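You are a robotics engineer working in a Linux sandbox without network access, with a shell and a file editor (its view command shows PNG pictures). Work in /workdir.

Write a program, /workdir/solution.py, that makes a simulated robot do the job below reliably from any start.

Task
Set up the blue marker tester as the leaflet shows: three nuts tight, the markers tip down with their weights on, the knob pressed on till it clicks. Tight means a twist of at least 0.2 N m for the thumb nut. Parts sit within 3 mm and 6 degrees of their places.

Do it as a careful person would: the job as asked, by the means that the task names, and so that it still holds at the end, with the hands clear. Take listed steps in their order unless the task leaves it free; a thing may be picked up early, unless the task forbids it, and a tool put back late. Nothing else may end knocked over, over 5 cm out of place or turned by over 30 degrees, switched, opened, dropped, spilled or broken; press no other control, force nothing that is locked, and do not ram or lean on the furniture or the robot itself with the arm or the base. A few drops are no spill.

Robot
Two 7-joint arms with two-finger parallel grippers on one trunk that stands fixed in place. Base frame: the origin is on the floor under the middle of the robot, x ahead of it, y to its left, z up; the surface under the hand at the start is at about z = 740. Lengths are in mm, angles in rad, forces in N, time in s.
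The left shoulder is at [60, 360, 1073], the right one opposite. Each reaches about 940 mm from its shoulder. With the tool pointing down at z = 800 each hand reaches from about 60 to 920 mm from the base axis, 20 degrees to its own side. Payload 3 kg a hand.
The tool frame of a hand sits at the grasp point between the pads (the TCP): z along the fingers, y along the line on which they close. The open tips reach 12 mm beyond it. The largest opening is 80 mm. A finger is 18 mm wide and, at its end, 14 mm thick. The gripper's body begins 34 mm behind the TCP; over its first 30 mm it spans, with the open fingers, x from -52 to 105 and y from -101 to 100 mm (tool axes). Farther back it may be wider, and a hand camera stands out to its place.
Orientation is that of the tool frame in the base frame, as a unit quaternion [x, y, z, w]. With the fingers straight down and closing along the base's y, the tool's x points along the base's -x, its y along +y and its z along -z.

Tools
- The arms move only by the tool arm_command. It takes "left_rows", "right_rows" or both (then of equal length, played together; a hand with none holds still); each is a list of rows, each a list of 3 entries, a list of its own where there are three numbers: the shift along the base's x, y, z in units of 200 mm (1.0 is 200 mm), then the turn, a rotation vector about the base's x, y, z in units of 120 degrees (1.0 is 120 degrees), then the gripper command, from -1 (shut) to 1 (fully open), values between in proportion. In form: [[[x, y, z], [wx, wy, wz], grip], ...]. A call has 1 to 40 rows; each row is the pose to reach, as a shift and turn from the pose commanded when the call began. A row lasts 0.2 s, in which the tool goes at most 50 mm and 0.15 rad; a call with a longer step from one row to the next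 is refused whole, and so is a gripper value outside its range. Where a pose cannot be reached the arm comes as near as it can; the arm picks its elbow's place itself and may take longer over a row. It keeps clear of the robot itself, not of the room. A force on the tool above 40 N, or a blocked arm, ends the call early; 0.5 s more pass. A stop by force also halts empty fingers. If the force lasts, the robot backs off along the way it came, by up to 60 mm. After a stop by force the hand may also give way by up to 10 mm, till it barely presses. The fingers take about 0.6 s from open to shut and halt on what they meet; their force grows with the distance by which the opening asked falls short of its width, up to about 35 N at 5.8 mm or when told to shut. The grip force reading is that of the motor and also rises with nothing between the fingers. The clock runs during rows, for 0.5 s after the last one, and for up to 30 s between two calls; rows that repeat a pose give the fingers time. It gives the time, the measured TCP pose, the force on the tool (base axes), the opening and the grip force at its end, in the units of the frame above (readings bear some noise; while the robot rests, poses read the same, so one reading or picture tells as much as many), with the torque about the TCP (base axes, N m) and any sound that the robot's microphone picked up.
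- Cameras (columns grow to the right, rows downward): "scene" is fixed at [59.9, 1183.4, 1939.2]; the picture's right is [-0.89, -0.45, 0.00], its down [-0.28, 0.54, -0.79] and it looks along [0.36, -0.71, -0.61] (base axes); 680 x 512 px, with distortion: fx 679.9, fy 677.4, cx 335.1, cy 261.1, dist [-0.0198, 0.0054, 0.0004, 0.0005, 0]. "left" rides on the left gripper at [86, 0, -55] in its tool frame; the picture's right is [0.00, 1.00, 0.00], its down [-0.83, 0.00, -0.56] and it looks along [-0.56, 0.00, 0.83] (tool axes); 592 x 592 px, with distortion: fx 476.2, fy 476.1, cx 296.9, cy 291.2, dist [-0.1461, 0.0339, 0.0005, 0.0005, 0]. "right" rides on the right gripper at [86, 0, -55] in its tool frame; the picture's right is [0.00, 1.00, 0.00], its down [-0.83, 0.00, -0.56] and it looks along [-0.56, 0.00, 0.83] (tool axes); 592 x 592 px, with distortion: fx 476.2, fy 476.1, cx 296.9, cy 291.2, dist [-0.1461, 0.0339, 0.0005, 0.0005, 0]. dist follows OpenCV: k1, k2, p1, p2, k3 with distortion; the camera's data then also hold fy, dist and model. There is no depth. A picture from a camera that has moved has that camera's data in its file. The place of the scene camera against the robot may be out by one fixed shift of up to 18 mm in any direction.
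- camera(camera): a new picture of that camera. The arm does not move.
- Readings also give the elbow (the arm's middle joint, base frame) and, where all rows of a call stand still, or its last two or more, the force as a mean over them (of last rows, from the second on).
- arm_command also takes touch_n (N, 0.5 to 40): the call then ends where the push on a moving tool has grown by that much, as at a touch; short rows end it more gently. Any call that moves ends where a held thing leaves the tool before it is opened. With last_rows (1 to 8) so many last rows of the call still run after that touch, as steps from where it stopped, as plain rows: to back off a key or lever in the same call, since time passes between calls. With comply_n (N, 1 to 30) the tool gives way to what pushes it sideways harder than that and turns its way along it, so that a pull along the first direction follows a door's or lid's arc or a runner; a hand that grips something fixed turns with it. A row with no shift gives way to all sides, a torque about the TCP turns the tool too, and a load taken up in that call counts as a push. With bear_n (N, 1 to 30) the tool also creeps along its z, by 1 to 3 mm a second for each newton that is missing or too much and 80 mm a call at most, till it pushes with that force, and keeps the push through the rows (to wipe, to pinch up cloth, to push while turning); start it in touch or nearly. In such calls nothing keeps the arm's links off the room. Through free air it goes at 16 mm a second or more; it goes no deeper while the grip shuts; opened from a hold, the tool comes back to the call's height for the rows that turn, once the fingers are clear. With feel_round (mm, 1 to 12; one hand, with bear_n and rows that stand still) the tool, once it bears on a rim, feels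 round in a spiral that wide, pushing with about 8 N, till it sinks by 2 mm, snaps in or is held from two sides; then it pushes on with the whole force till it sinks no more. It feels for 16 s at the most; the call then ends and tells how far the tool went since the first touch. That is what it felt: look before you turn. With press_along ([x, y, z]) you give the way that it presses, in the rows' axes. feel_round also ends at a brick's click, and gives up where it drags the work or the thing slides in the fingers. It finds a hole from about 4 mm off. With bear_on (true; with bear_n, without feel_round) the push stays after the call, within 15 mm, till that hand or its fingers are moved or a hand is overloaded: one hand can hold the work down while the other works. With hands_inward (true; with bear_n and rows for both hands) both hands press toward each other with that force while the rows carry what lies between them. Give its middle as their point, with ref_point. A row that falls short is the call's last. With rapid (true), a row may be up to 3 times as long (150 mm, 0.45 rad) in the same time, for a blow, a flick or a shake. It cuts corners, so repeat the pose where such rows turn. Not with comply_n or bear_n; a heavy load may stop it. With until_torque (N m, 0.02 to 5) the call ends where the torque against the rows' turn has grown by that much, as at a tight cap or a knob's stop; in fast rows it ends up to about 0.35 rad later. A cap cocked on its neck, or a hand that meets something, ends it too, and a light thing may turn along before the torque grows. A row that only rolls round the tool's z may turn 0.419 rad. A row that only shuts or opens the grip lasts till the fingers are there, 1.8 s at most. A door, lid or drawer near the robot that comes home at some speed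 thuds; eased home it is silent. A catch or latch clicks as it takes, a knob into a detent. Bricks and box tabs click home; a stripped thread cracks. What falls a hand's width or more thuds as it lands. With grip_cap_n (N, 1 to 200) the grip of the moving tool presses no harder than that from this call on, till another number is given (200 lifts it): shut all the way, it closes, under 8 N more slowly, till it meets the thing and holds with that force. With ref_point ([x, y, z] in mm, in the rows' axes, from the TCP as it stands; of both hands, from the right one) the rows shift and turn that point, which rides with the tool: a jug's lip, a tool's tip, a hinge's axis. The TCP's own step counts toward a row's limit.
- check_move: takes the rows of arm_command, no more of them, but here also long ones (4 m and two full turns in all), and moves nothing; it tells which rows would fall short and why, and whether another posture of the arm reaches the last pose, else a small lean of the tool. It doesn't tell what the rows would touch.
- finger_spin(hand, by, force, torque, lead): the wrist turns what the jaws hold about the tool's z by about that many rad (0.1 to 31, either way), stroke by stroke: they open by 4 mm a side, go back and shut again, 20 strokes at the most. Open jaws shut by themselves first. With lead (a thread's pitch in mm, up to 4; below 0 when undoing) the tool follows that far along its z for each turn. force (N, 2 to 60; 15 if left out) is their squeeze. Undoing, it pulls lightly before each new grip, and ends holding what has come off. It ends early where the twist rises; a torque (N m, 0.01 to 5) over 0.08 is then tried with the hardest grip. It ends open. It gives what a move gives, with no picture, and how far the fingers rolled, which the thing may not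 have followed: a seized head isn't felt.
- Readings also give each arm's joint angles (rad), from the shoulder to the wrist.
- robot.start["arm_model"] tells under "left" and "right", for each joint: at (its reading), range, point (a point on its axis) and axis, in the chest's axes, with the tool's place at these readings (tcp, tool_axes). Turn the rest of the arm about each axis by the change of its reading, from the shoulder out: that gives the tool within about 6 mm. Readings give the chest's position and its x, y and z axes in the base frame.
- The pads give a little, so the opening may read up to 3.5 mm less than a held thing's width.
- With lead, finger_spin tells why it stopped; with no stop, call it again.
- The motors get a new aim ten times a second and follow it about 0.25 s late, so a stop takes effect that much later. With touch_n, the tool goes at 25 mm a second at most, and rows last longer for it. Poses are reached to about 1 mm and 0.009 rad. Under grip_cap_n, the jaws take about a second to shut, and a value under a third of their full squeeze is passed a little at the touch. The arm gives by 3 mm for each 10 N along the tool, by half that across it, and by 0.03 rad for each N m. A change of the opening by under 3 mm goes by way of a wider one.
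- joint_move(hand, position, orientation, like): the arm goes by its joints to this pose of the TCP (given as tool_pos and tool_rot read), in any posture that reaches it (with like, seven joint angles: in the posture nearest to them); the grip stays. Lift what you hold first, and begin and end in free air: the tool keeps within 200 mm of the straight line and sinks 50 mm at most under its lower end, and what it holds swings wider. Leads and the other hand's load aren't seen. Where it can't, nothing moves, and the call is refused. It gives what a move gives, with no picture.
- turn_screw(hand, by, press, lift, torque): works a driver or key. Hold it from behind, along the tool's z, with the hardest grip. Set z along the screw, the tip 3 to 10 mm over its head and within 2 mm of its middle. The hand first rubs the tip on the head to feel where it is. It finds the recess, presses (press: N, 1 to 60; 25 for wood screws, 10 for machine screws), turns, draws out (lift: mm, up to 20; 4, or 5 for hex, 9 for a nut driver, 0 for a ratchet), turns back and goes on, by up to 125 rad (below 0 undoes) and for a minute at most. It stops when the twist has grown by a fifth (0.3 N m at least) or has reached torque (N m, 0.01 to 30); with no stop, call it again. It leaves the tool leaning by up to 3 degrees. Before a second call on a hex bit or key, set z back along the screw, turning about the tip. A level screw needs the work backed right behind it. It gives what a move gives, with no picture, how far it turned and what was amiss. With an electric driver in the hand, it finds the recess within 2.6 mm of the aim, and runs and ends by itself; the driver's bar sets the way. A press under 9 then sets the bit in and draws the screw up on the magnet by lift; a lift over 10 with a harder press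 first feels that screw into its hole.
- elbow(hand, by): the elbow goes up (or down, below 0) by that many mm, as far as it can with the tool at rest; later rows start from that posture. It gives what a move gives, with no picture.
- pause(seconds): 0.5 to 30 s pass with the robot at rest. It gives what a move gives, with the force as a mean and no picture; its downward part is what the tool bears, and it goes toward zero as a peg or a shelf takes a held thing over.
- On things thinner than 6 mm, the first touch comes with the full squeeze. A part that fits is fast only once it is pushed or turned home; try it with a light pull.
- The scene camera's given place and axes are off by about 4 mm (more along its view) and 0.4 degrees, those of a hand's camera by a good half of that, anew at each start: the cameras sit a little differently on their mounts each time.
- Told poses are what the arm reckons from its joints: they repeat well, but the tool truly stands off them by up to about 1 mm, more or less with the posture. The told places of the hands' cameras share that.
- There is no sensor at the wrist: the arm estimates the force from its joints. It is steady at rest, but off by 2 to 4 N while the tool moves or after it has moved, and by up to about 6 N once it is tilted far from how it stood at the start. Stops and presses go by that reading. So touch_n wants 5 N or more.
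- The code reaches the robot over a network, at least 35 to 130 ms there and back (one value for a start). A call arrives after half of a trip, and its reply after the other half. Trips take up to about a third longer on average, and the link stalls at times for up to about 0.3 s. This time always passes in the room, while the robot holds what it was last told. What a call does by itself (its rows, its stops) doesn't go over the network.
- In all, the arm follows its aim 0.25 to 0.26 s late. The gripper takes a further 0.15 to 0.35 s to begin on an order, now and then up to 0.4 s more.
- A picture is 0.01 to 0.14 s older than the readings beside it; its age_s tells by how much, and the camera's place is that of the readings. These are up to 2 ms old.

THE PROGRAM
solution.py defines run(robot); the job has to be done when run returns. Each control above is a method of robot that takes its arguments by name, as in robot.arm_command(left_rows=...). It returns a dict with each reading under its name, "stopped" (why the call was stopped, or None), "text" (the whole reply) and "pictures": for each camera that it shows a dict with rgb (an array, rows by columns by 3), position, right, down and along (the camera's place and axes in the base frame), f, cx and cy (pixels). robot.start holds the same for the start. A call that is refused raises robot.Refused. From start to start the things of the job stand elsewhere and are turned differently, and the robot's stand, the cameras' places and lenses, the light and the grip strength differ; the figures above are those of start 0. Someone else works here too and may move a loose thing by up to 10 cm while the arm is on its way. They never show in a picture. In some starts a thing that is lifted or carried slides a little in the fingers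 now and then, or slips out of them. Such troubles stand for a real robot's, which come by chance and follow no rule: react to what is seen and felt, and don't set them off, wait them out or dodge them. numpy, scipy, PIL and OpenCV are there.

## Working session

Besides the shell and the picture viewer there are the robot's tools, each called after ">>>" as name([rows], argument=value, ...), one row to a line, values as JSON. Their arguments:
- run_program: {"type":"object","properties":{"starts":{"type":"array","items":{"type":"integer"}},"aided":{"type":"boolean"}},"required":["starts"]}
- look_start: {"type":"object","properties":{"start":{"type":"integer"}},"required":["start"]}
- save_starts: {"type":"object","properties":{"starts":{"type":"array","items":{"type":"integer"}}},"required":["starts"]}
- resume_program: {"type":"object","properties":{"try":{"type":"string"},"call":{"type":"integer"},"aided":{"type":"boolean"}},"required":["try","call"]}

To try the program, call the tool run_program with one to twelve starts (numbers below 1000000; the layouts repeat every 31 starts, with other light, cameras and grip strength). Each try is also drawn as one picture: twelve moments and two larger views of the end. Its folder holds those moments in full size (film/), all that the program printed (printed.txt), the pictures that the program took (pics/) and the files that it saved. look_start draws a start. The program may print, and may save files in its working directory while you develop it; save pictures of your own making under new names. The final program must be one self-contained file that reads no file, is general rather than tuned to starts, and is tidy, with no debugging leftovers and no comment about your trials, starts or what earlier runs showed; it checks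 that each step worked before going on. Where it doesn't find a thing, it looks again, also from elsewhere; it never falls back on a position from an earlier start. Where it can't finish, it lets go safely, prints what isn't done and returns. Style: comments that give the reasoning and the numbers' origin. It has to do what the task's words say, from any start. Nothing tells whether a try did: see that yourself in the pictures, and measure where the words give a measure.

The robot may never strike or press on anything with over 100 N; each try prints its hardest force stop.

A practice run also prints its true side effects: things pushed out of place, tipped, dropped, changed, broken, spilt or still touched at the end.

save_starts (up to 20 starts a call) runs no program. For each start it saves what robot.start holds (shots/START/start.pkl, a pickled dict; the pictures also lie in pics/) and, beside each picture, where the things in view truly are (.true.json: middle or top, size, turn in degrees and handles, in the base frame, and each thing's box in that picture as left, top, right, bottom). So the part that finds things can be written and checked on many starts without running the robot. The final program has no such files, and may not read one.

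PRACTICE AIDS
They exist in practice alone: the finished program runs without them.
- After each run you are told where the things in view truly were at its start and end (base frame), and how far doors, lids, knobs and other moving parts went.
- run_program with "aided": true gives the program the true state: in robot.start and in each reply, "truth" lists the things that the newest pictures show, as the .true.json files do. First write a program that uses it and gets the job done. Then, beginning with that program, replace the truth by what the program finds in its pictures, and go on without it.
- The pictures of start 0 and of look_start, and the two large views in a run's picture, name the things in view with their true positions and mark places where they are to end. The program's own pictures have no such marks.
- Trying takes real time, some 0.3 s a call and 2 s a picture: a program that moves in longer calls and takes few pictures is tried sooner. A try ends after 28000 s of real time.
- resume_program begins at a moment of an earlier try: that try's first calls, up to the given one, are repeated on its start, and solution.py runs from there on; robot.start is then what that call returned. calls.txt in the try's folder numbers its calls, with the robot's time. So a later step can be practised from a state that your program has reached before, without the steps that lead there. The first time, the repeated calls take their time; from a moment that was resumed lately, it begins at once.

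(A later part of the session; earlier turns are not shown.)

```bash
cd /workdir; cat src/s5_search.py
```

```text
# ---------------------------------------------------------------- finding small parts

CHANCE = 0.33  # how well an edge of a wrong guess matches a cluttered picture


def sphere_of_axes(step=15):
    axes = []
    for tilt in np.radians(np.arange(0, 181, step)):
        for a in np.linspace(0, 2 * np.pi, max(1, round(360 / step * np.sin(tilt))), endpoint=False):
            axes.append([np.sin(tilt) * np.cos(a), np.sin(tilt) * np.sin(a), np.cos(tilt)])
    return np.array(axes)


AXES = sphere_of_axes()
# A long part stands or lies about level, and its heading has to be tried more finely.
LONG_AXES = np.array([UP, *(axis for axis in sphere_of_axes(4.5) if abs(axis[2]) < 0.1)])


def underside(kind, axes):
    """How far a turned part reaches below its middle when its axis points these ways."""
    r, h = kind.shape.bodies[0].outline.T
    up = np.asarray(axes)[..., 2:]
    return np.max(r * np.sqrt(np.maximum(1 - up ** 2, 0)) - h * up, axis=-1)


def explained(view, things, relief):
    """The pixels at which the edges of things that are already known lie."""
    mask = np.zeros(view.usable.shape, np.uint8)
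    for thing in things:
        points, ways = thing.kind.shape.edges(thing.pose, view.eye)
        shown = view.shows(points) & ~relief.hides(points, view.eye)
        ends = view.project(points[shown, None] + ways[shown, None] * thing.kind.shape.step * [[-0.6], [0.6]])
        cv2.polylines(mask, list(ends.round().astype(np.int32)), False, 1)
    return grown(mask > 0, 2.3)


def busy_spots(views, things, relief, zone, wanted):
    """Places in the zone round which the views agree on edges that no known thing accounts for."""
    floor = cv2.morphologyEx(relief.heights, cv2.MORPH_OPEN, disc_kernel(8))
    points = raised(CELLS[zone], floor[zone] + 12)
    total, count = np.zeros((2,) + zone.shape, np.float32)
    for view in views:
        strays = cv2.GaussianBlur(view.crests[0] ** 3 * ~explained(view, things, relief), (0, 0), 1.2)
        uv = view.project(points)
        shown = view.pixel(view.usable, uv)
        shown[shown] = ~relief.hides(points[shown], view.eye)
        total[zone] += shown * np.minimum(view.pixel(strays, uv), 0.3)
        count[zone] += shown
    kernel = disc_kernel(8).astype(np.float32)
    busy = cv2.GaussianBlur(cv2.filter2D(total, -1, kernel) / (cv2.filter2D(count, -1, kernel) + kernel.sum() / 2), (0, 0), 1.5)
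    rows, cols = np.nonzero((busy == grown(busy, 6)) & (busy > 0.015) & zone)
    peaks = CELLS[rows, cols][np.argsort(-busy[rows, cols])]
    # A long part gives several peaks, none of them at its middle.
    middles = [pose.p[:2] for kind in (PILLAR, MARKER) if kind in wanted for pose in
               footprint_matches(kind, busy * zone, 0 * busy, range(0, 180, 10), lying=True, count=18)]
    spots = []
    for xy in [*middles, *peaks]:
        spot = np.r_[xy, floor[cell_of(xy)] + 12]
        if np.mean(relief.at(spot + 12 * AXES) > spot[2]) < 0.4 and all(np.linalg.norm(spot - other) > 10 for other in spots):
            spots.append(spot)
    return spots[:len(wanted) + 14 + len(middles) // 3]


def best_views(views, centre, relief, count=5):
    """The nearest of the views that show a place well."""
    probes = centre + 9 * np.r_[np.eye(3), -np.eye(3)[:2]]
    worth = [np.mean(view.shows(probes) & ~relief.hides(probes, view.eye)) ** 2 / np.linalg.norm(view.eye - centre)
             for view in views]
    return [views[i] for i in np.argsort(worth)[::-1][:count] if worth[i] > 0.25 * max(worth)]


class Site:
    """What the views show round one place, made ready for trying parts on it."""

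    def __init__(self, views, centre, things, relief, reach):
        self.centre, self.relief = np.array(centre, float), relief
        self.views = [view.closer(self.centre, reach) for view in best_views(views, self.centre, relief)]
        near = [thing for thing in things if np.linalg.norm(thing.pose.p - centre) < thing.kind.size + reach + 50]
        self.taken = [explained(view, near, relief) for view in self.views]
        self.ridges = [self.ridge_stack(view, taken) for view, taken in zip(self.views, self.taken)]
        self.solid, self.props = cv2.erode(relief.heights, disc_kernel(1)), grown(relief.heights, 2)
        self.bearing = cv2.morphologyEx(self.props, cv2.MORPH_CLOSE, np.ones((13, 13), np.uint8))
        heights = relief.at(self.centre + 13 * AXES)
        self.floors = np.unique(np.round(np.percentile(heights[heights < heights.min() + 22], [5, 95])))

    @staticmethod
    def ridge_stack(view, taken):
        """Per edge direction and pixel: what an edge there adds to a guess."""
        clear, angle = view.crests
        stack = []
        for way in range(WAYS):
            fitting = clear * np.clip((np.cos(2 * (angle - way * np.pi / WAYS)) - 0.4) / 0.45, 0, 1)
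            near = np.maximum(grown(fitting, 1), 0.7 * grown(fitting, 2.3)) - CHANCE
            stack.append(np.where(taken, np.minimum(near, 0.1), near) * view.usable)
        return np.array(stack, np.float32)

    def tone_share(self, tone, pose=None, kind=None):
        """The share of a part's pixels (or of those round the centre) that have the tone."""
        points = self.centre + 6 * AXES if pose is None else pose(0.8 * kind.shape.skin(4))
        hits = [view.pixel(view.tone(tone), view.project(points))[view.shows(points) & ~self.relief.hides(points, view.eye)]
                for view in self.views]
        return np.concatenate(hits + [[False]]).mean()

    def guesses(self, kind, reach, count=6):
        """The best poses on a grid of places and axes, each resting on a floor that there is here."""
        axes = LONG_AXES if kind.size > 30 else AXES
        steps = np.arange(-reach, reach + 0.1, 1.5)
        shifts = np.array(list(itertools.product(steps, steps, self.floors - self.floors[0])))
        centres = raised(np.tile(self.centre[:2], (len(axes), 1)), self.floors[0] + underside(kind, axes))
        edges, counted = kind.shape.aspects
        scores = np.zeros((len(axes), len(shifts)), np.float32)
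        for view, ridges in zip(self.views, self.ridges):
            sight = unit(view.eye - centres)
            cosine = np.clip((sight * axes).sum(1), -1, 1)
            across = unit(sight - cosine[:, None] * axes)
            frames = np.stack([across, np.cross(axes, across), axes], 1)
            aspect = np.round(np.degrees(np.arccos(cosine)) / 10).astype(int)
            points, ways = edges[aspect, :, :3] @ frames + centres[:, None], edges[aspect, :, 3:] @ frames
            uv = view.project(points)
            way = way_index(view.normals(points, ways, uv))
            shown = counted[aspect] & ~self.relief.hides(points, view.eye)
            size = ridges.shape[1]
            at = way * size ** 2 + uv.round().astype(int) @ [1, size]
            moves = (view.project(self.centre + shifts) - view.project(self.centre)).round().astype(int) @ [1, size]
            for i in range(len(axes)):
                scores[i] += ridges.take(at[i, shown[i], None] + moves, mode='clip').sum(0)
        poses, best = [], scores.max(1)
        while len(poses) < count and best.max() > -np.inf:
            i = np.argmax(best)
            poses.append(Pose(centres[i] + shifts[np.argmax(scores[i])], swing(UP, axes[i])))
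            best[axes @ axes[i] > np.cos(np.radians(25))] = -np.inf
        return poses

    def merit(self, kind, pose):
        """By how many mm of edge per view a pose matches better than chance."""
        total = 0.0
        for view, taken in zip(self.views, self.taken):
            points, uv, normals = view.outline(kind.shape, pose, self.relief)
            if len(points):
                gap, clear = view.nearest_edges(uv, normals, 2)
                match = clear * np.exp(-(gap / 1.5) ** 2) - CHANCE
                total += np.where(view.pixel(taken, uv), np.minimum(match, 0.1), match).sum()
        return total * kind.shape.step / max(len(self.views), 1)

    def variants(self, kind, guess):
        """The fit of a guess, and the same standing or lying flat on the nearest floor if it comes near that."""
        pose = fit(kind.shape, guess, self.views, [2, 2, 0.7, 8, 8, 8], (3, 2, 2, 1.5), self.relief)[0]
        yield pose
        flat = 90 * round(pose.tilt / 90)
        if abs(pose.tilt - flat) < 24:
            axis = unit(pose.axis * ([1, 1, 0] if flat == 90 else UP))
            middles = self.floors + underside(kind, axis)
            pose = Pose(pose.p, swing(UP, axis)).at_height(middles[np.argmin(np.abs(middles - pose.p[2]))])
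            yield fit(kind.shape, pose, self.views, [2, 2, 0, 0, 0, 8], (4, 3, 2, 1.5), self.relief)[0]

    def worth(self, kind, pose):
        """The merit of a pose, less what speaks against it: being inside things, or resting on nothing."""
        points = pose(kind.shape.skin(4))
        sunk = np.mean(self.solid[cell_of(points)] > points[:, 2] + 3)
        if abs(pose.tilt - 90 * round(pose.tilt / 90)) > 0.1:
            propped = np.any(self.props[cell_of(points)] > np.maximum(points[:, 2], self.floors[0] + 5) - 3)
            doubt = 8 if propped else 25
        else:
            doubt = 0 if self.bearing[cell_of(pose.p)] > points[:, 2].min() - 3 else 50
        return self.merit(kind, pose) - 400 * sunk - doubt

    def identify(self, kind, reach, expected=None):
        """The best pose of a part of this kind here, and its worth, to which the right colour adds up to 40.
        A pose that points as the expected one does is favoured."""
        guesses = self.guesses(kind, reach) + [expected] * (expected is not None)
        found = [(self.worth(kind, pose), pose) for guess in guesses for pose in self.variants(kind, guess)]
        worth, pose = max(found, key=lambda entry: entry[0] + 25 * (
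            expected is not None and degrees_between(entry[1].axis, expected.axis) < 15))
        return worth + 80 * (min(self.tone_share(kind.tone, pose, kind), 0.7) - 0.2), pose


SURE, LIKELY = 55, 20  # worths at which a part is taken at once, and for want of a better one


def haunted(ghosts, kind, pose):
    return any(ghost.kind is kind and np.linalg.norm(ghost.pose.p - pose.p) < 12 for ghost in ghosts)


def find_parts(views, known, ground, wanted, ghosts):
    """Looks for a part of each kind in the list. Those that are sure go first, since what they explain
    brings their neighbours out. ghosts: places where a closer look has found nothing; they come last."""
    zone = ~grown(ground > TABLE, 5)
    wanted, found, tried = list(wanted), [], {}
    while wanted:
        things = known + found
        relief = Relief(ground, things)
        offers = []
        for spot in busy_spots(views, things, relief, zone, wanted):
            key = tuple(spot), sum(np.linalg.norm(thing.pose.p - spot) < 55 for thing in found)
            if key not in tried:
                site = Site(views, spot, things, relief, 22 + max(kind.size for kind in wanted))
                tried[key] = [(*site.identify(kind, 12), kind) for kind in dict.fromkeys(wanted)
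                              if site.views and site.tone_share(kind.tone) > 0.1]
            offers += [(min(worth, LIKELY + 1) if haunted(ghosts, kind, pose) else worth, pose, kind)
                       for worth, pose, kind in tried[key]]
        fresh = []
        for worth, pose, kind in sorted(offers, key=lambda offer: -offer[0]):
            gaps = [np.linalg.norm(thing.pose.p - pose.p) for thing in found + fresh]
            if kind in wanted and min(gaps, default=99) > 17 and worth > (SURE if fresh else LIKELY):
                fresh.append(Thing(kind, pose))
                wanted.remove(kind)
        if not fresh:
            break
        found += fresh
    return found


def colour_shares(views, pose, relief):
    """How much of the band at a marker's upper end has each colour."""
    points = pose(np.outer(np.arange(38, 63, 3), UP))
    shares = {tone: np.concatenate([view.pixel(view.tone(tone), view.project(points))[
        view.shows(points) & ~relief.hides(points, view.eye)] for view in best_views(views, points[4], relief)] + [[False]]).mean()
        for tone in ('red', 'blue')}
    return {**shares, 'black': 1 - max(shares.values())}
```

```bash
cd /workdir; cat src/s6_plan.py
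```

```text
# ---------------------------------------------------------------- where a hand can be

SIDES = {'left': 1, 'right': -1}
DOWN = np.diag([-1.0, 1.0, -1.0])  # the tool's axes with the fingers straight down
# From the arm's model: the wrist's centre lies 207 mm behind the grasp point and 88 mm toward the
# shoulder. Upper arm and forearm together span 719 mm; 4 mm are kept in hand.
WRIST_BACK, WRIST_ASIDE, UPPER_ARM, FOREARM, SPAN = 207, 88, 327, 393, 715
RELEASE = 10  # mm by which the fingers open to let go
ROLL_FREEDOM = 138  # degrees to either side of the last joint's middle; it has 164

# The hand's bulk in the tool frame: palm, body, sensor box, camera with its stalk, wrist link and handle.
HAND = Shape(Box((-20, -102, -62), (20, 102, -35)), Box((-31, -102, -110), (31, 102, -62)),
             Box((-52, -17, -82), (-28, 17, -46)), Box((78, -15, -84), (112, 15, -53)),
             Box((30, -10, -105), (85, 10, -72)), pin(45, -200, -110), Box((-22, -90, -155), (22, -25, -115)))


@functools.cache
def fingers(shut, wide):
    """The room that the fingers sweep between two openings."""
    sections = (9, 0.5, 14, -8, 12), (10, 2, 21, -17, -8), (11, 2, 28, -35, -17)
    return Shape(*(Box((-x, min(ys), back), (x, max(ys), front)) for x, inner, outer, back, front in sections
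                   for ys in np.outer([1, -1], [shut / 2 + inner, wide / 2 + outer])))


def shoulder(side):
    return np.array([60.0, 360.0 * SIDES[side], 1073.0])


def nearer_side(point):
    return min(SIDES, key=lambda side: np.linalg.norm(point - shoulder(side)))


def wrist_centres(side, ps, Rs):
    z = Rs[..., 2]
    back = ps - WRIST_BACK * z
    toward = shoulder(side) - back
    return back, back + WRIST_ASIDE * unit(toward - (toward * z).sum(-1, keepdims=True) * z)


def stretch(side, ps, Rs):
    return np.linalg.norm(wrist_centres(side, ps, Rs)[1] - shoulder(side), axis=-1)


def lean_and_roll(side, ps, Rs):
    """Splits the tool's turn into its lean from straight down (a level rotation vector), its yaw, and that
    yaw less the one at which the last joint stands in the middle of its range."""
    z = Rs[..., 2]
    lean = unit(np.cross(-UP, z)) * np.arccos(np.clip(-z[..., 2:], -1, 1))
    level = turn(-lean) @ Rs @ DOWN
    out = ps - shoulder(side)
    middle = np.arctan2(out[..., 1], out[..., 0]) - SIDES[side] * np.pi / 4
    roll = (np.arctan2(level[..., 1, 0], level[..., 0, 0]) - middle + np.pi) % (2 * np.pi) - np.pi
    return lean, middle + roll, roll


BALL = 60 * sphere_of_axes(18)
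BALL = BALL[BALL[:, 2] < 1]


def arm_points(side, ps, Rs):
    """Points on the underside of wrist and forearm. The arm picks its elbow itself, so only half of the
    elbow's possible rise is counted on. The forearm bulges toward the robot's middle."""
    back, wrist = wrist_centres(side, ps, Rs)
    home = shoulder(side) - wrist
    span = np.linalg.norm(home, axis=-1, keepdims=True)
    rise = 0.5 * np.arccos(np.clip((FOREARM ** 2 + span ** 2 - UPPER_ARM ** 2) / (2 * FOREARM * span), -1, 1))
    forearm = unit(unit(home) + UP * np.tan(rise))
    inward = unit(np.cross(UP, home)) * SIDES[side]
    centres = np.stack([back - 12 * Rs[..., 2], wrist, wrist + 70 * inward, wrist + 70 * inward + 80 * forearm,
                        wrist + 90 * forearm, wrist + 180 * forearm], 1)
    return (centres[:, :, None] + BALL).reshape(len(ps), -1, 3)


def posture_prices(side, ps, Rs, rise):
    """What speaks against each of these tool poses; infinite where the arm can't be there or rise from there."""
    lean, _, roll = lean_and_roll(side, ps, Rs)
    lean, roll = np.degrees(np.linalg.norm(lean, axis=1)), np.degrees(np.abs(roll))
    span = np.maximum(stretch(side, ps, Rs), stretch(side, ps + rise * UP, Rs))
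    price = (lean / 22) ** 2 + (roll / 110) ** 4 + (np.maximum(span - 700, 0) / 15) ** 2 + 6 * np.abs(Rs[:, 2, 1])
    return np.where((span < SPAN) & (roll < ROLL_FREEDOM) & (lean < 56), price, np.inf)


class Room:
    """The relief, grown sideways by about 1, 3, 6 and 12 mm, to tell how freely a hand can be somewhere."""
    PRICES = np.array([np.inf, 9, 3, 1, 0])  # for clearing none, one ... all of them

    def __init__(self, relief):
        self.layers = np.stack([grown(relief.heights, radius) for radius in (0, 1, 2.5, 5.5)], -1)

    def sinking(self, side, ps, Rs, shut, wide, load=None, every=1):
        """Per pose and layer: how deep the hand is in it. The finger tips keep 1.5 mm over what is below
        them, the rest 4 mm."""
        groups = [(fingers(shut, wide).skin(4.6), 1.5), (HAND.skin(12), 4)] + ([] if load is None else [(load, 0)])
        clouds = [(points[::every] @ Rs.transpose(0, 2, 1) + ps[:, None], gap) for points, gap in groups]
        clouds.append((arm_points(side, ps, Rs)[:, ::every], 4))
        return np.max([(self.layers[cell_of(cloud)] - cloud[..., 2:]).max(1) + gap for cloud, gap in clouds], axis=0)

    def cheapest(self, side, ps, Rs, prices, shut, wides, bound):
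        """The best of some priced tool poses once the room is counted in, if it is under the bound: its
        price, the pose, and the opening that has room there."""
        best = bound, None, None
        for extra, wide in zip((0, 3), wides):
            able = np.flatnonzero(prices + extra < best[0])
            if len(able):
                able = able[self.sinking(side, ps[able], Rs[able], shut, wide, every=17)[:, 0] <= 0]
            for batch in np.array_split(able[np.argsort(prices[able])], len(able) // 6 + 1):
                if not len(batch) or prices[batch[0]] + extra >= best[0]:
                    break
                sinking = self.sinking(side, ps[batch], Rs[batch], shut, wide)
                if np.abs(Rs[batch, 2, 1]).max() > 0.05:
                    above = ps[batch] + 18 * approach(Rs[batch])
                    sinking = np.maximum(sinking, self.sinking(side, above, Rs[batch], shut, wide))
                total = prices[batch] + extra + self.PRICES[(sinking <= 0).sum(1)]
                i = np.argmin(total)
                if total[i] < best[0]:
                    best = total[i], Pose(ps[batch[i]], Rs[batch[i]]), wide
        return best


def approach(Rs):
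    """The steepest way out of a grasp that keeps the part between the open fingers."""
    closing = Rs[..., 1]
    return unit(UP - closing * closing[..., 2:])


def between(side, start, end, shares):
    """Tool poses on the way from start to end. The yaw goes round the way that the last joint can."""
    leans, yaws, _ = lean_and_roll(side, np.array([start.p, end.p]), np.array([start.R, end.R]))
    weights = np.c_[1 - shares, shares]
    return weights @ [start.p, end.p], turn(weights @ leans) @ turn(np.outer(weights @ yaws, UP)) @ DOWN


def sweep(side, start, end):
    """The mm and the radians between two tool poses."""
    leans, yaws, _ = lean_and_roll(side, np.array([start.p, end.p]), np.array([start.R, end.R]))
    return np.linalg.norm(end.p - start.p), np.linalg.norm(leans[1] - leans[0]) + abs(yaws[1] - yaws[0])


def hop(room, side, start, end, shut, wide, load):
    """The lowest way up, across and down that keeps 14 mm above everything: the mm by which it is out
    of reach, and its two corners."""
    length, angle = sweep(side, start, end)
    shares = np.linspace(0, 1, int(max(length / 12, angle / 0.08)) + 2)
    lifts = np.maximum(room.sinking(side, *between(side, start, end, shares), shut, wide, load)[:, -1] + 14, 0)
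    slopes = np.arange(-300, 301, 5.0)
    firsts = np.max(lifts - slopes[:, None] * shares, axis=1)
    seconds = firsts + slopes
    beyond = sum(np.maximum(stretch(side, pose.p + np.outer(rises, UP), pose.R) - max(SPAN, stretch(side, pose.p, pose.R)), 0)
                 for pose, rises in ((start, firsts), (end, seconds)))
    i = np.argmin(firsts ** 2 + seconds ** 2 + 1e5 * beyond)
    return beyond[i], [start.shifted(firsts[i] * UP), end.shifted(seconds[i] * UP)]


def within_reach(side, pose, span):
    """The pose, drawn toward the shoulder as far as need be."""
    while stretch(side, pose.p, pose.R) > span:
        pose = pose.shifted(2 * unit((shoulder(side) - pose.p) * [1, 1, 0]))
    return pose


def route(room, side, start, end, *bulk):
    """The corners of a free way. Where the arm can't rise high enough for the straight one, it goes round
    by a point nearer to its shoulder."""
    beyond, corners = hop(room, side, start, end, *bulk)
    for distance, angle, anchor in itertools.product((60, 130), (0, 45, -45, 90, -90), (end, start)):
        if beyond < 1:
            break
        via = anchor.shifted(about_z(angle) @ unit((shoulder(side) - anchor.p) * [1, 1, 0]) * distance)
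        (one, there), (other, on) = hop(room, side, start, via, *bulk), hop(room, side, via, end, *bulk)
        if one + other < beyond and stretch(side, via.p, via.R) < SPAN:
            beyond, corners = one + other, there + on
    return [within_reach(side, corner, SPAN + 2) for corner in corners]


def vantage(room, relief, side, tool, opening, centre, earlier=(), load=None):
    """A pose near the tool's, turned like it or with the fingers straight down, from which the camera
    sees a place from close by, past the things round it, and from another side than the earlier views.
    A hand with a load stays turned as it is, and has only the upper part of its picture free."""
    upright = turn(UP * lean_and_roll(side, tool.p, tool.R)[1]) @ DOWN
    turns, rows = ((tool.R, upright), (-0.1, 0.05, 0.2, 0.35)) if load is None else ((tool.R,), (-0.4, -0.25, -0.1, 0.05))
    rays = unit([(x, y, 1) for x in (-0.35, 0, 0.35) for y in rows])
    Rs = np.array([R for R in turns for _ in range(4 * len(rays))])
    sights = np.concatenate([distance * rays @ (R @ NOMINAL_MOUNT.R).T for R in turns for distance in (150, 190, 240, 300)])
    ps = centre - sights - Rs @ NOMINAL_MOUNT.p
    worth = np.array([np.mean(~relief.hides(centre + 0.2 * BALL * [1, 1, -1], centre - sight)) for sight in sights])
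    worth -= np.linalg.norm(ps - tool.p, axis=1) / 600 + 3 * np.maximum(unit(sights)[:, 2] + 0.72, 0)
    for view in earlier:
        worth += np.minimum(np.linalg.norm(unit(sights) - unit(centre - view.eye), axis=1), 0.6)
    worth -= 9 * (stretch(side, ps, Rs) > SPAN) + 9 * (room.sinking(side, ps, Rs, opening, opening, load, every=3)[:, -1] > -8)
    i = np.argmax(worth)
    return Pose(ps[i], Rs[i]) if worth[i] > -5 else within_reach(side, tool.shifted(60 * UP), SPAN)


# ---------------------------------------------------------------- grasps

@dataclass(eq=False)
class Grasp:
    tool: Pose    # in the part's frame
    pitch: float  # degrees between the fingers and the part's axis
    price: float


@functools.cache
def grasps(kind):
    """Ways to pinch a part across its axis, the surest first: those in which the pads cover much of it."""
    low, high = kind.zone
    axis = np.outer(np.arange(low + 0.25, high, 0.5), UP)
    across = Pose(R=about_z(90 * (kind is BAR)))
    skin = across.inverse()(kind.shape.skin(4))
    pitches = [3, 6, 10, 15, 20, 25, 31, 37, 42, 47, 55]
    pitches += [72, 90, 108] * (kind not in (DISC, BAR)) + [125, 133, 140, 160, 175] * (kind in SMALL_KINDS)
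    found = []
    for pitch in [0, *pitches, *np.negative(pitches).tolist()]:
        R = turn([0, np.radians(pitch), 0]) @ DOWN
        # The finger tips' corners are 12 mm beyond the grasp point and 9 mm beside it. They must clear
        # the table, whether the part stands on it, lies on it or is upside down.
        along, aside = np.abs(R[[2, 0]]) @ [9, 0, 12] + 1.8
        spread = np.array([0, 2.5, 5, 9, 13, 16.2, -4])
        if abs(pitch) < 60:
            heights = (DISC_FACE if kind is DISC else max(kind.bottom, high - 38)) + along + spread
        else:
            heights = kind.top - along - spread if abs(pitch) > 120 else (low + high) / 2 + np.array([0, -4, 4])
        asides = (0, -20, 20) if kind is BAR else (0, np.sign(pitch) * (aside + 0.2 - kind.width / 2))[:1 + (28 < abs(pitch) < 150)]
        for height, aside in itertools.product(heights, asides):
            tool = Pose([aside, 0, height], R)
            # The pads reach from -9 to 9 across the fingers and from -7.5 to 10 along them.
            x, _, z = tool.inverse()(axis + [aside * (kind is BAR), 0, 0]).T
            covered = 0.5 * np.count_nonzero((np.abs(x) < 8.5) & (z > -7.5) & (z < 10))
            inside = tool.inverse()(skin)
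            if covered >= 4.5 and not (HAND.holds(inside - 4 * UP).any() or
                                       fingers(kind.width + 2, kind.width + 14).holds(inside - 1.5 * UP).any()):
                found.append(Grasp(across @ tool, pitch, 6 * (1 - min(covered / min(high - low, 15), 1)) ** 1.5 + abs(aside) / 10))
    return sorted(found, key=lambda grasp: grasp.price)


def yaws_about(pose, angles, tool):
    frames = pose.R @ turn(np.outer(np.radians(angles), UP))
    return frames @ tool.p + pose.p, frames @ tool.R


def round_about(kind, pose, tool):
    """The tool poses that hold a part this way, from all the sides from which it is alike. If it lies, one of
    them has both fingers at the same height."""
    above = np.degrees(np.arctan2(pose.R[2, 1], pose.R[2, 0])) if kind.turned and 4 < pose.tilt < 176 else 0
    return yaws_about(pose, above + np.arange(0, 360, 7.5 if kind.turned else 180), tool)


def ends_of(thing):
    """The poses that a thing can be taken to have: one that is alike at both ends has two."""
    poses = [thing.pose] + [thing.pose @ Pose(R=DOWN)] * thing.kind.two_ended
    return [pose for pose in poses if not thing.kind.two_ended or pose.tilt < 115]


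@dataclass
class Plan:
    price: float
    picking: float  # the pick's share of the price
    side: str
    grasp: Grasp
    pick: Pose
    opening: float
    place: Pose

    @property
    def source(self):
        return self.pick @ self.grasp.tool.inverse()

    @property
    def target(self):
        return self.place @ self.grasp.tool.inverse()


def plan_move(room, thing, rests, sides=SIDES):
    """The best way to take a thing and set it down, or None. rests gives, for a grasp, groups of tool poses
    in which it may be set down, each with a price and the height from which it has to come."""
    kind, best, options = thing.kind, None, []
    for grasp, side, part in itertools.product(grasps(kind), sides, ends_of(thing)):
        ps, Rs = round_about(kind, part, grasp.tool)
        if Rs[:, 2, 2].min() > -0.55 or (side, grasp.pitch) in thing.barred:
            continue
        picks = ps, Rs, posture_prices(side, ps, Rs, 60)
        for extra, ps, Rs, rise in rests(grasp) if np.isfinite(picks[2].min()) else ():
            places = ps, Rs, posture_prices(side, ps, Rs, rise)
            options.append((grasp.price + extra + picks[2].min() + places[2].min(), extra, side, grasp, picks, places))
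    for least, extra, side, grasp, picks, places in sorted(options, key=lambda option: option[0]):
        bound = best.price - 0.2 if best else 99
        if least >= bound:
            break
        bound -= grasp.price + extra
        picking, pick, opening = room.cheapest(side, *picks, kind.width, kind.width + np.array([14, 7]), bound - places[2].min())
        if pick:
            placing, place, _ = room.cheapest(side, *places, kind.width, [kind.width + RELEASE], bound - picking)
            if place:
                best = Plan(grasp.price + extra + picking + placing, picking, side, grasp, pick, opening, place)
    return best


def seated_at(kind, goal, rise):
    """For plan_move: the part is to be fitted at the goal."""
    return lambda grasp: [((grasp.pitch / 30) ** 2, *round_about(kind, goal, grasp.tool), rise)] * (abs(grasp.pitch) <= kind.lean)


def at_rest(kind, pose):
    """How a part that is let go in this pose comes to rest on the table."""
    axis = unit(pose.axis * ([1, 1, 0] if 45 < pose.tilt < 135 else UP))
    height = TABLE + (underside(kind, axis) if kind.turned else -kind.bottom)
    return Pose(pose.p, swing(pose.axis, axis) @ pose.R).at_height(height)


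def can_be_raised(room, kind, spot, headings, sides):
    """Whether a part that lies at the spot with these headings can be taken to stand it up. For that the
    hand leans halfway toward the part's top, with the camera on its upper side."""
    grasp = next(grasp for grasp in grasps(kind) if grasp.pitch == -47 and grasp.tool.p[0])
    ps, Rs = yaws_about(Pose([*spot, TABLE + kind.width / 2]), headings, Pose(R=turn([0, np.pi / 2, 0])) @ grasp.tool)
    return np.any([(posture_prices(side, ps, Rs, 60) < 6) & (room.sinking(
        side, ps, Rs, kind.width, kind.width + 14, every=3)[:, 2] <= 0) for side in sides], axis=0)


def on_table(room, thing, spots, goal):
    """For plan_move: the part is to stand at one of the spots. One that lies or is upside down may need
    stages for that, and a marker can only lie. Let go within 15 degrees of a rest, a short part rocks into it."""
    kind = thing.kind
    now = min(pose.tilt for pose in ends_of(thing))
    stages = [(90, 0)] if kind is MARKER else [(0, 0), (90, 20), (180, 40)][:1 + (now > 45) + (now > 135)]
    places = []
    for (attitude, extra), (price, spot, yaws) in itertools.product(stages, spots):
        stays = attitude > 0 and abs(attitude - now) < 45
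        price += extra + 10 * thing.moves * stays
        if attitude == 90:
            ready = can_be_raised(room, kind, spot, yaws, SIDES if kind in SMALL_KINDS else [nearer_side(goal)])
            places += [(90, price, spot, yaws[ready]), (90, price + 12 + 12 * stays, spot, yaws[~ready])]
        else:
            places.append((attitude, price, spot, yaws))

    def rests(grasp):
        sign = 1 if grasp.pitch > 0 else -1
        for attitude, price, spot, yaws in places:
            off = abs(grasp.pitch) - attitude
            for slant, drop in itertools.product((0, 8, 15)[:3 if abs(off) > 30 and kind in SMALL_KINDS else 1], (0, 3)):
                if len(yaws) and abs(off) - slant < 56 and (drop == 0 or abs(grasp.pitch) > 30):
                    R = turn([0, -sign * np.radians(attitude + np.sign(off) * slant), 0])
                    height = TABLE + drop + (underside(kind, R[:, 2]) if kind.turned else -kind.bottom)
                    yield (price + (off / 30) ** 2 + slant / 4 + drop,
                           *yaws_about(Pose([*spot, height]), yaws + 180 * (sign > 0), Pose(R=R) @ grasp.tool), 40)
    return rests


def free_spots(relief, kind, near, goal):
    """Bare places for a part, with a price and the yaws at which it fits there: the best one that both hands
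    reach, and the best one for the hand that is nearer to the goal. What the hand must pass over is kept away."""
    clear, tall = relief.clearance(TABLE + 1), relief.clearance(TABLE + 39)
    cells = CELLS[::4, ::4].reshape(-1, 2)
    distances = np.array([np.linalg.norm(cells - shoulder(side)[:2], axis=-1) for side in SIDES])
    nearer = list(SIDES).index(nearer_side(goal))
    long = kind in (BAR, MARKER)
    found = []
    for price, distance in (0, distances.max(0)), (1, distances[nearer]):
        able = cells[(distance < 740) & (distances.min(0) > 400) & (cells[:, 0] > 430)]
        choices = []
        for yaw in (0, 45, 90, 135) if long else (0,):
            along = about_z(yaw)[:2, int(kind is BAR)] * long
            spine = able[:, None] + np.linspace(-1, 1, 15)[:, None] * along * (kind.size - kind.width / 2)
            gap = clear[cell_of(spine)].min(1) - (kind.width / 2 if long else kind.size)
            worth = np.minimum(gap, 38) + 0.2 * np.minimum(tall[cell_of(able)], 130) - 0.02 * np.linalg.norm(able - near[:2], axis=1)
            i = np.argmax(worth - 99 * (gap < 6))
            choices.append((price + (64 - worth[i]) / 10 + 99 * (gap[i] < 6), able[i], np.arange(yaw, 360, 180 if long else 15)))
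        found += sorted(choices, key=lambda choice: choice[0])[:2]
    return found


def plan_strokes(room, nut):
    """The hand that turns a nut best, its first pose, and the degrees that it can then turn clockwise."""
    best = 0, None, None, 0
    for side, pitch in itertools.product(SIDES, (0, 3, -3, 6, -6, 10, -10, 15, -15)):
        R = turn([0, np.radians(pitch), 0]) @ DOWN
        ps, Rs = round_about(NUT, nut, Pose([0, 0, 7.8 + abs(pitch) / 8], R))
        roll = lean_and_roll(side, ps, Rs)[2]
        free = (np.abs(roll) < np.radians(116)) & (stretch(side, ps + 15 * UP, Rs) < SPAN)
        if free.any():
            free[free] = room.sinking(side, ps[free], Rs[free], NUT.width, NUT.width + RELEASE)[:, 2] <= 0
        for is_free, run in itertools.groupby(np.argsort(-roll), key=lambda i: free[i]):
            run = list(run)
            angle = 7.5 * (len(run) - 1)
            # Only a hand that stands straight on the nut may roll fast.
            worth = angle / (1 + 0.3 * abs(pitch)) * is_free
            if worth > best[0]:
                best = worth, side, Pose(ps[run[0]], Rs[run[0]]), angle
    return best[1:]


# ---------------------------------------------------------------- raking

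class Rake:
    """A marker in the hand reaches 110 mm beyond the fingers, into gaps and over the rack. It hooks a part
    by its hole or pushes it from behind. held: the marker's pose in the tool frame."""
    WAYS = np.array([about_z(angle)[:2, 0] for angle in range(0, 360, 15)])
    BACKLASH = 2.5  # mm that the marker goes before it meets the part

    def __init__(self, relief, side, held, thing):
        self.side, self.room, self.start = side, Room(relief), thing.pose.p[:2]
        kind, floor = thing.kind, thing.skin(4)[:, 2].min()
        hooks = kind in (RING, NUT, BUSH) and not 25 < thing.pose.tilt < 155
        # The marker's nose is 5.3 mm in radius. A pushed part veers off, so it is looked at after 30 mm.
        self.behind = 0 if hooks else kind.width / 2 + 5.3 + self.BACKLASH
        self.lengths = (14, 40, 80) if hooks else (12, 20, 30)
        self.height = floor + (7 if hooks and kind is NUT else 3.5)
        self.gaps = relief.clearance(floor + 2) - kind.width / 2
        near = np.min([np.linalg.norm(CELLS - shoulder(side)[:2], axis=-1) for side in SIDES], axis=0)
        open_ground = (self.gaps > 17) & (relief.clearance(TABLE + 39) > 60) & (near < 780)
        self.distances = cv2.distanceTransform((~open_ground).astype(np.uint8), cv2.DIST_L2, 5) * CELL
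        self.arrived = open_ground[cell_of(self.start)]
        slants = np.repeat([0, 12], 24)
        tools = [Pose(R=about_z(15 * i) @ turn([0, np.radians(slant), 0])) @ Pose(-MARKER.bottom * UP) @ held.inverse()
                 for i, slant in enumerate(slants)]
        self.ps, self.Rs = np.array([tool.p for tool in tools]), np.array([tool.R for tool in tools])
        self.extras, self.load = slants * (0.25 if hooks else 0.7), held(MARKER.shape.skin(4))
        self.prices = functools.cache(self.prices_at)

    def prices_at(self, x, y):
        """What speaks against each way of holding the marker with its tip here."""
        ps = self.ps + [x, y, self.height]
        prices = self.extras + posture_prices(self.side, ps, self.Rs, 40)
        able = np.isfinite(prices)
        if able.any():
            sinking = self.room.sinking(self.side, ps[able], self.Rs[able], MARKER.width, MARKER.width, self.load, every=3)
            prices[able] += Room.PRICES[(sinking <= 0).sum(1)]
        return prices

    def tips(self, start, end):
        way = unit(np.subtract(end, start))
        return start - way * self.behind, end - way * (self.behind - self.BACKLASH)

    def plan(self):
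        """Searches for the cheapest strokes that take the part to open ground. Gives the tool poses at the
        ends of the first one and the part's place after it, or None."""
        steps = np.arange(2, self.lengths[-1] + 1, 2)
        queue, done = [(0, 0, (tuple(self.start),), None)], set()
        while queue and len(done) < 1500:
            _, spent, places, first = heapq.heappop(queue)
            here = np.array(places[-1])
            if tuple(here // 4) in done:
                continue
            if len(places) > 1:
                tips = self.tips(places[-2], here)
                prices = np.max([self.prices(*np.round(tip / 2) * 2) for tip in np.linspace(*tips, 3)], axis=0)
                i = np.argmin(prices)
                if np.isinf(prices[i]):
                    continue
                spent += prices[i] / 5
                first = first or (*(Pose(self.ps[i] + [*tip, self.height], self.Rs[i]) for tip in tips), here)
                if not self.distances[cell_of(here)]:
                    return first
            done.add(tuple(here // 4))
            paths = here + self.WAYS[:, None] * steps[:, None]
            gaps = self.gaps[cell_of(paths)]
            # A part may graze a wall, and one that lies against or on something must move away from it.
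            free = np.minimum.accumulate(gaps >= np.minimum(self.gaps[cell_of(here)] - 1 + 0.4 * steps, -1.5), axis=1)
            rubbing = np.cumsum(np.clip(4 - gaps, 0, 6), axis=1) / 40
            for way, length in itertools.product(range(len(self.WAYS)), self.lengths):
                if free[way, (k := length // 2 - 1)]:
                    price = spent + 3 + length / 50 + rubbing[way, k]
                    guess = 6 * self.distances[cell_of(paths[way, k])] / self.lengths[-1]
                    heapq.heappush(queue, (price + guess, price, (*places, tuple(paths[way, k])), first))
        return None
```

```bash
cd /workdir; cat src/s7_arm.py
```

```text
# ---------------------------------------------------------------- the arms

ROW_SHIFT, ROW_TURN = 45, 0.14  # mm and radians per row, a little under the robot's limits
ROW_ROLL = 0.4                  # the same for a row that only rolls about the fingers
SLOW_ROLL = 0.065               # at this pace the torque reads true to 0.05 N m
TOUCH = 8                       # N; the force reading is off by up to 4 N in motion
ALOFT = 1060                    # a height at which a hand is clear of everything


class Trouble(Exception):
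    """Something didn't go as planned; the scene has to be looked at again."""


class Hands:
    """The two arms and their latest readings."""

    def __init__(self, robot):
        self.robot, self.readings = robot, robot.start
        self.clicked = False
        self.arms = {side: Arm(self, side) for side in SIDES}

    def drive(self, paths, **options):
        """Plays rows of (pose, opening) for one arm or both. Gives the reason of a stop, or None."""
        origins = {arm: arm.pose for arm in paths}
        length = max(map(len, paths.values()))
        for first in range(0, length, 40):
            rows = {}
            for arm, path in paths.items():
                origin = origins[arm]
                piece = (path + path[-1:] * length)[first:min(first + 40, length)]
                rows[arm.side + '_rows'] = [[((pose.p - origin.p) / 200).tolist(),
                                             (turn_vector(pose.R @ origin.R.T) / np.radians(120)).tolist(),
                                             float(opening) / 40 - 1] for pose, opening in piece]
                origins[arm], arm.opening = piece[-1]
            try:
                self.readings = self.robot.arm_command(**rows, **options)
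            except self.robot.Refused as refusal:
                raise Trouble(f'a move was refused: {refusal}') from None
            self.clicked |= bool(re.search('heard:.*(snap|click)', self.readings['text']))
            if self.readings['stopped']:
                return self.readings['stopped']
        return None

    def use(self, side, room):
        """One arm works at a time; the other waits well to its own side."""
        for arm in self.arms.values():
            if arm.side != side:
                arm.park(room)
        return self.arms[side]


class Arm:
    def __init__(self, hands, side):
        self.hands, self.side = hands, side
        self.opening = self.width           # as last told
        self.mount, self.cast = None, None  # of its camera, once they are measured
        self.thing, self.held = None, None  # what it holds, and that thing's pose in the tool frame
        self.grasp, self.source = None, None  # how it took that thing, and from where

    def reading(self, name):
        return self.hands.readings[f'{self.side}_{name}']

    @property
    def pose(self):
        return Pose(self.reading('tool_pos'), Rotation.from_quat(self.reading('tool_rot')).as_matrix())

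    @property
    def width(self):
        return self.reading('grip_width')

    @property
    def load(self):
        """The pose of what it holds."""
        return self.pose @ self.held

    @property
    def bulk(self):
        """Points on what it holds, in the tool frame, or None."""
        return self.held(self.thing.kind.shape.skin(4)) if self.thing else None

    def carrying(self, pose):
        """The tool pose that gives this pose to what it holds."""
        return pose @ self.held.inverse()

    def leg(self, start, end, step=ROW_SHIFT, opening=None):
        """The rows of a straight move."""
        length, angle = sweep(self.side, start, end)
        count = int(max(length / step, angle / ROW_TURN)) + 1
        return [(Pose(p, R), self.opening if opening is None else opening)
                for p, R in zip(*between(self.side, start, end, np.arange(1, count + 1) / count))]

    def play(self, rows, **options):
        """Plays rows; only a stop that the options ask for is no trouble."""
        stop = self.hands.drive({self: rows}, **options)
        if self.thing and ('left the tool' in (stop or '') or not self.grips(self.thing.kind)):
            name, self.thing = self.thing.kind.name, None
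            raise Trouble(f'the {name} slipped out of the {self.side} hand')
        if stop and (not options or 'passed its limit' in stop):
            raise Trouble(f'the {self.side} arm met something: {stop}')
        return stop

    def grips(self, kind):
        """The pads give, so the opening reads up to 3.5 mm less than what they hold."""
        return kind.width - 4.5 < self.width < kind.width + 3

    def move(self, end, step=20):
        rows = self.leg(self.pose, end, step)
        self.play(rows + rows[-1:])

    def feel(self, *corners, force=TOUCH):
        """Goes slowly from corner to corner, and tells whether it met something on the way."""
        rows = [row for start, end in zip(corners, corners[1:]) for row in self.leg(start, end, 5)]
        return bool(self.play(rows + rows[-1:], touch_n=force))

    def regrip_rows(self, start, angle):
        """The rows that let go of a nut, roll back by the angle and grip it again."""
        wide = NUT.width + RELEASE
        back = roll_rows(start, angle, wide, ROW_ROLL)
        return [(start, wide), *back, (back[-1][0], 0)]

    def run_down(self, angle, strokes):
        """Turns a nut down the free part of its thread."""
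        down = roll_rows(self.pose, -angle, 0, ROW_ROLL)
        self.play((down + down[-1:] + self.regrip_rows(down[-1][0], angle)) * strokes)

    def twist(self, angle, torque):
        """One stroke on a nut, slow enough for the torque to read true. Tells whether it met the torque."""
        start = self.pose
        met = self.play(roll_rows(start, -angle, 0, SLOW_ROLL), until_torque=torque)
        self.play(self.regrip_rows(self.pose, sweep(self.side, start, self.pose)[1]))
        return bool(met)

    def set_fingers(self, opening):
        self.play([(self.pose, opening)])

    def let_go(self):
        """Opens the fingers a little, and draws them off along their own line."""
        self.thing = None
        self.set_fingers(min(self.width + RELEASE + 1, 80))
        self.move(self.pose.shifted(20 * approach(self.pose.R)), 8)

    def travel(self, room, end, opening=None):
        """Up, across and down. The arm lags, so it rests for a row or two at each corner."""
        start = self.pose
        widths = sorted([self.width, self.width if opening is None else opening])
        corners, rows = [start, *route(room, self.side, start, end, *widths, self.bulk), end], []
        for i, (here, there) in enumerate(zip(corners, corners[1:])):
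            if i % 2:
                rows += self.leg(here, there, opening=opening)
            elif np.linalg.norm(there.p - here.p) > 0.5:
                rows += rows[-1:] + self.leg(here, there, 20, opening if i else None)
            else:
                continue
            rows += rows[-1:]
        self.play(rows)
        length, angle = sweep(self.side, self.pose, end)
        if length > 8 or angle > 0.08:
            raise Trouble(f'the {self.side} arm fell short of its aim by {length:.0f} mm')

    def land(self, room, end, beyond=0):
        """Comes down to a pose, by touch wherever the hand is within 6 mm of something. Gives the mm that it fell short."""
        near = room.sinking(self.side, end.p[None], end.R[None], self.width, self.width, self.bulk)[0, 2]
        above = end.shifted(18 * approach(end.R))
        top = above.shifted(max(10, near - 12) * UP)
        self.travel(room, top)
        self.feel(top, above, end.shifted(-beyond * UP))
        return self.pose.p[2] - end.p[2]

    def park(self, room):
        place = Pose([400, 480 * SIDES[self.side], ALOFT], DOWN)
        if np.linalg.norm(self.pose.p - place.p) > 20:
            self.travel(room, place)

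    def picture(self):
        return self.hands.robot.camera(camera=self.side)['pictures'][self.side], self.pose, self.width

    def view(self, picture, tool, width, *blind):
        return View(picture, tool @ self.mount, self.cast, [*map(tool, finger_hulls(width)), *blind])

    def look(self):
        return self.view(*self.picture())

    def look_past_load(self):
        """Takes a picture, and corrects from it how the part sits between the pads: they fix it across, but
        it may have slid down or swung between them. Gives the view of what lies beyond."""
        kind, shot = self.thing.kind, self.picture()
        across = self.pose.R[:, 1]
        axes = np.array([unit(np.cross(across, UP)), across, approach(self.pose.R)]).T
        views = [self.view(*shot).closer(self.load.p, kind.size + 20, 2.5)]
        fits = [fit(kind.shape, self.load, views, [1, 0.15, 0.8, 0.4, 0.8, 0.4], WIDE, axes=axes)]
        for slide, swung in itertools.product((0, 5, 10), (0, -9, 9)):
            start = self.pose.shifted(-slide * UP) @ Pose(R=turn([0, np.radians(swung), 0])) @ self.held
            pose, score = fit(kind.shape, start, views, [1, 0.15, 2, 0.4, 3, 0.4], WIDE, axes=axes)
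            # One view confuses slide and swing a little, so a fit that has moved must be clearly better.
            fits.append((pose, score - 0.06 - 0.005 * slide))
        pose, score = max(fits, key=lambda found: found[1])
        if score > SEEN:
            self.held = self.pose.inverse() @ pose
        return self.view(*shot, self.load(kind.shape.skin(4)))


def roll_rows(start, angle, opening, step):
    """The rows of a turn about the vertical. Only a hand that stands straight may roll faster than it turns."""
    axis, step = (-start.axis, step) if start.tilt > 178.5 else (UP, min(step, ROW_TURN))
    return [(Pose(start.p, turn(a * axis) @ start.R), opening) for a in np.linspace(0, angle, int(abs(angle) / step) + 2)[1:]]


def looking_from(side, eye, yaw, pitch):
    """The tool pose that puts the camera at eye, or as near to it as the arm reaches."""
    R = about_z(yaw) @ turn([0, np.radians(pitch), 0]) @ DOWN
    return within_reach(side, Pose(eye - R @ NOMINAL_MOUNT.p, R), SPAN - 10)
```

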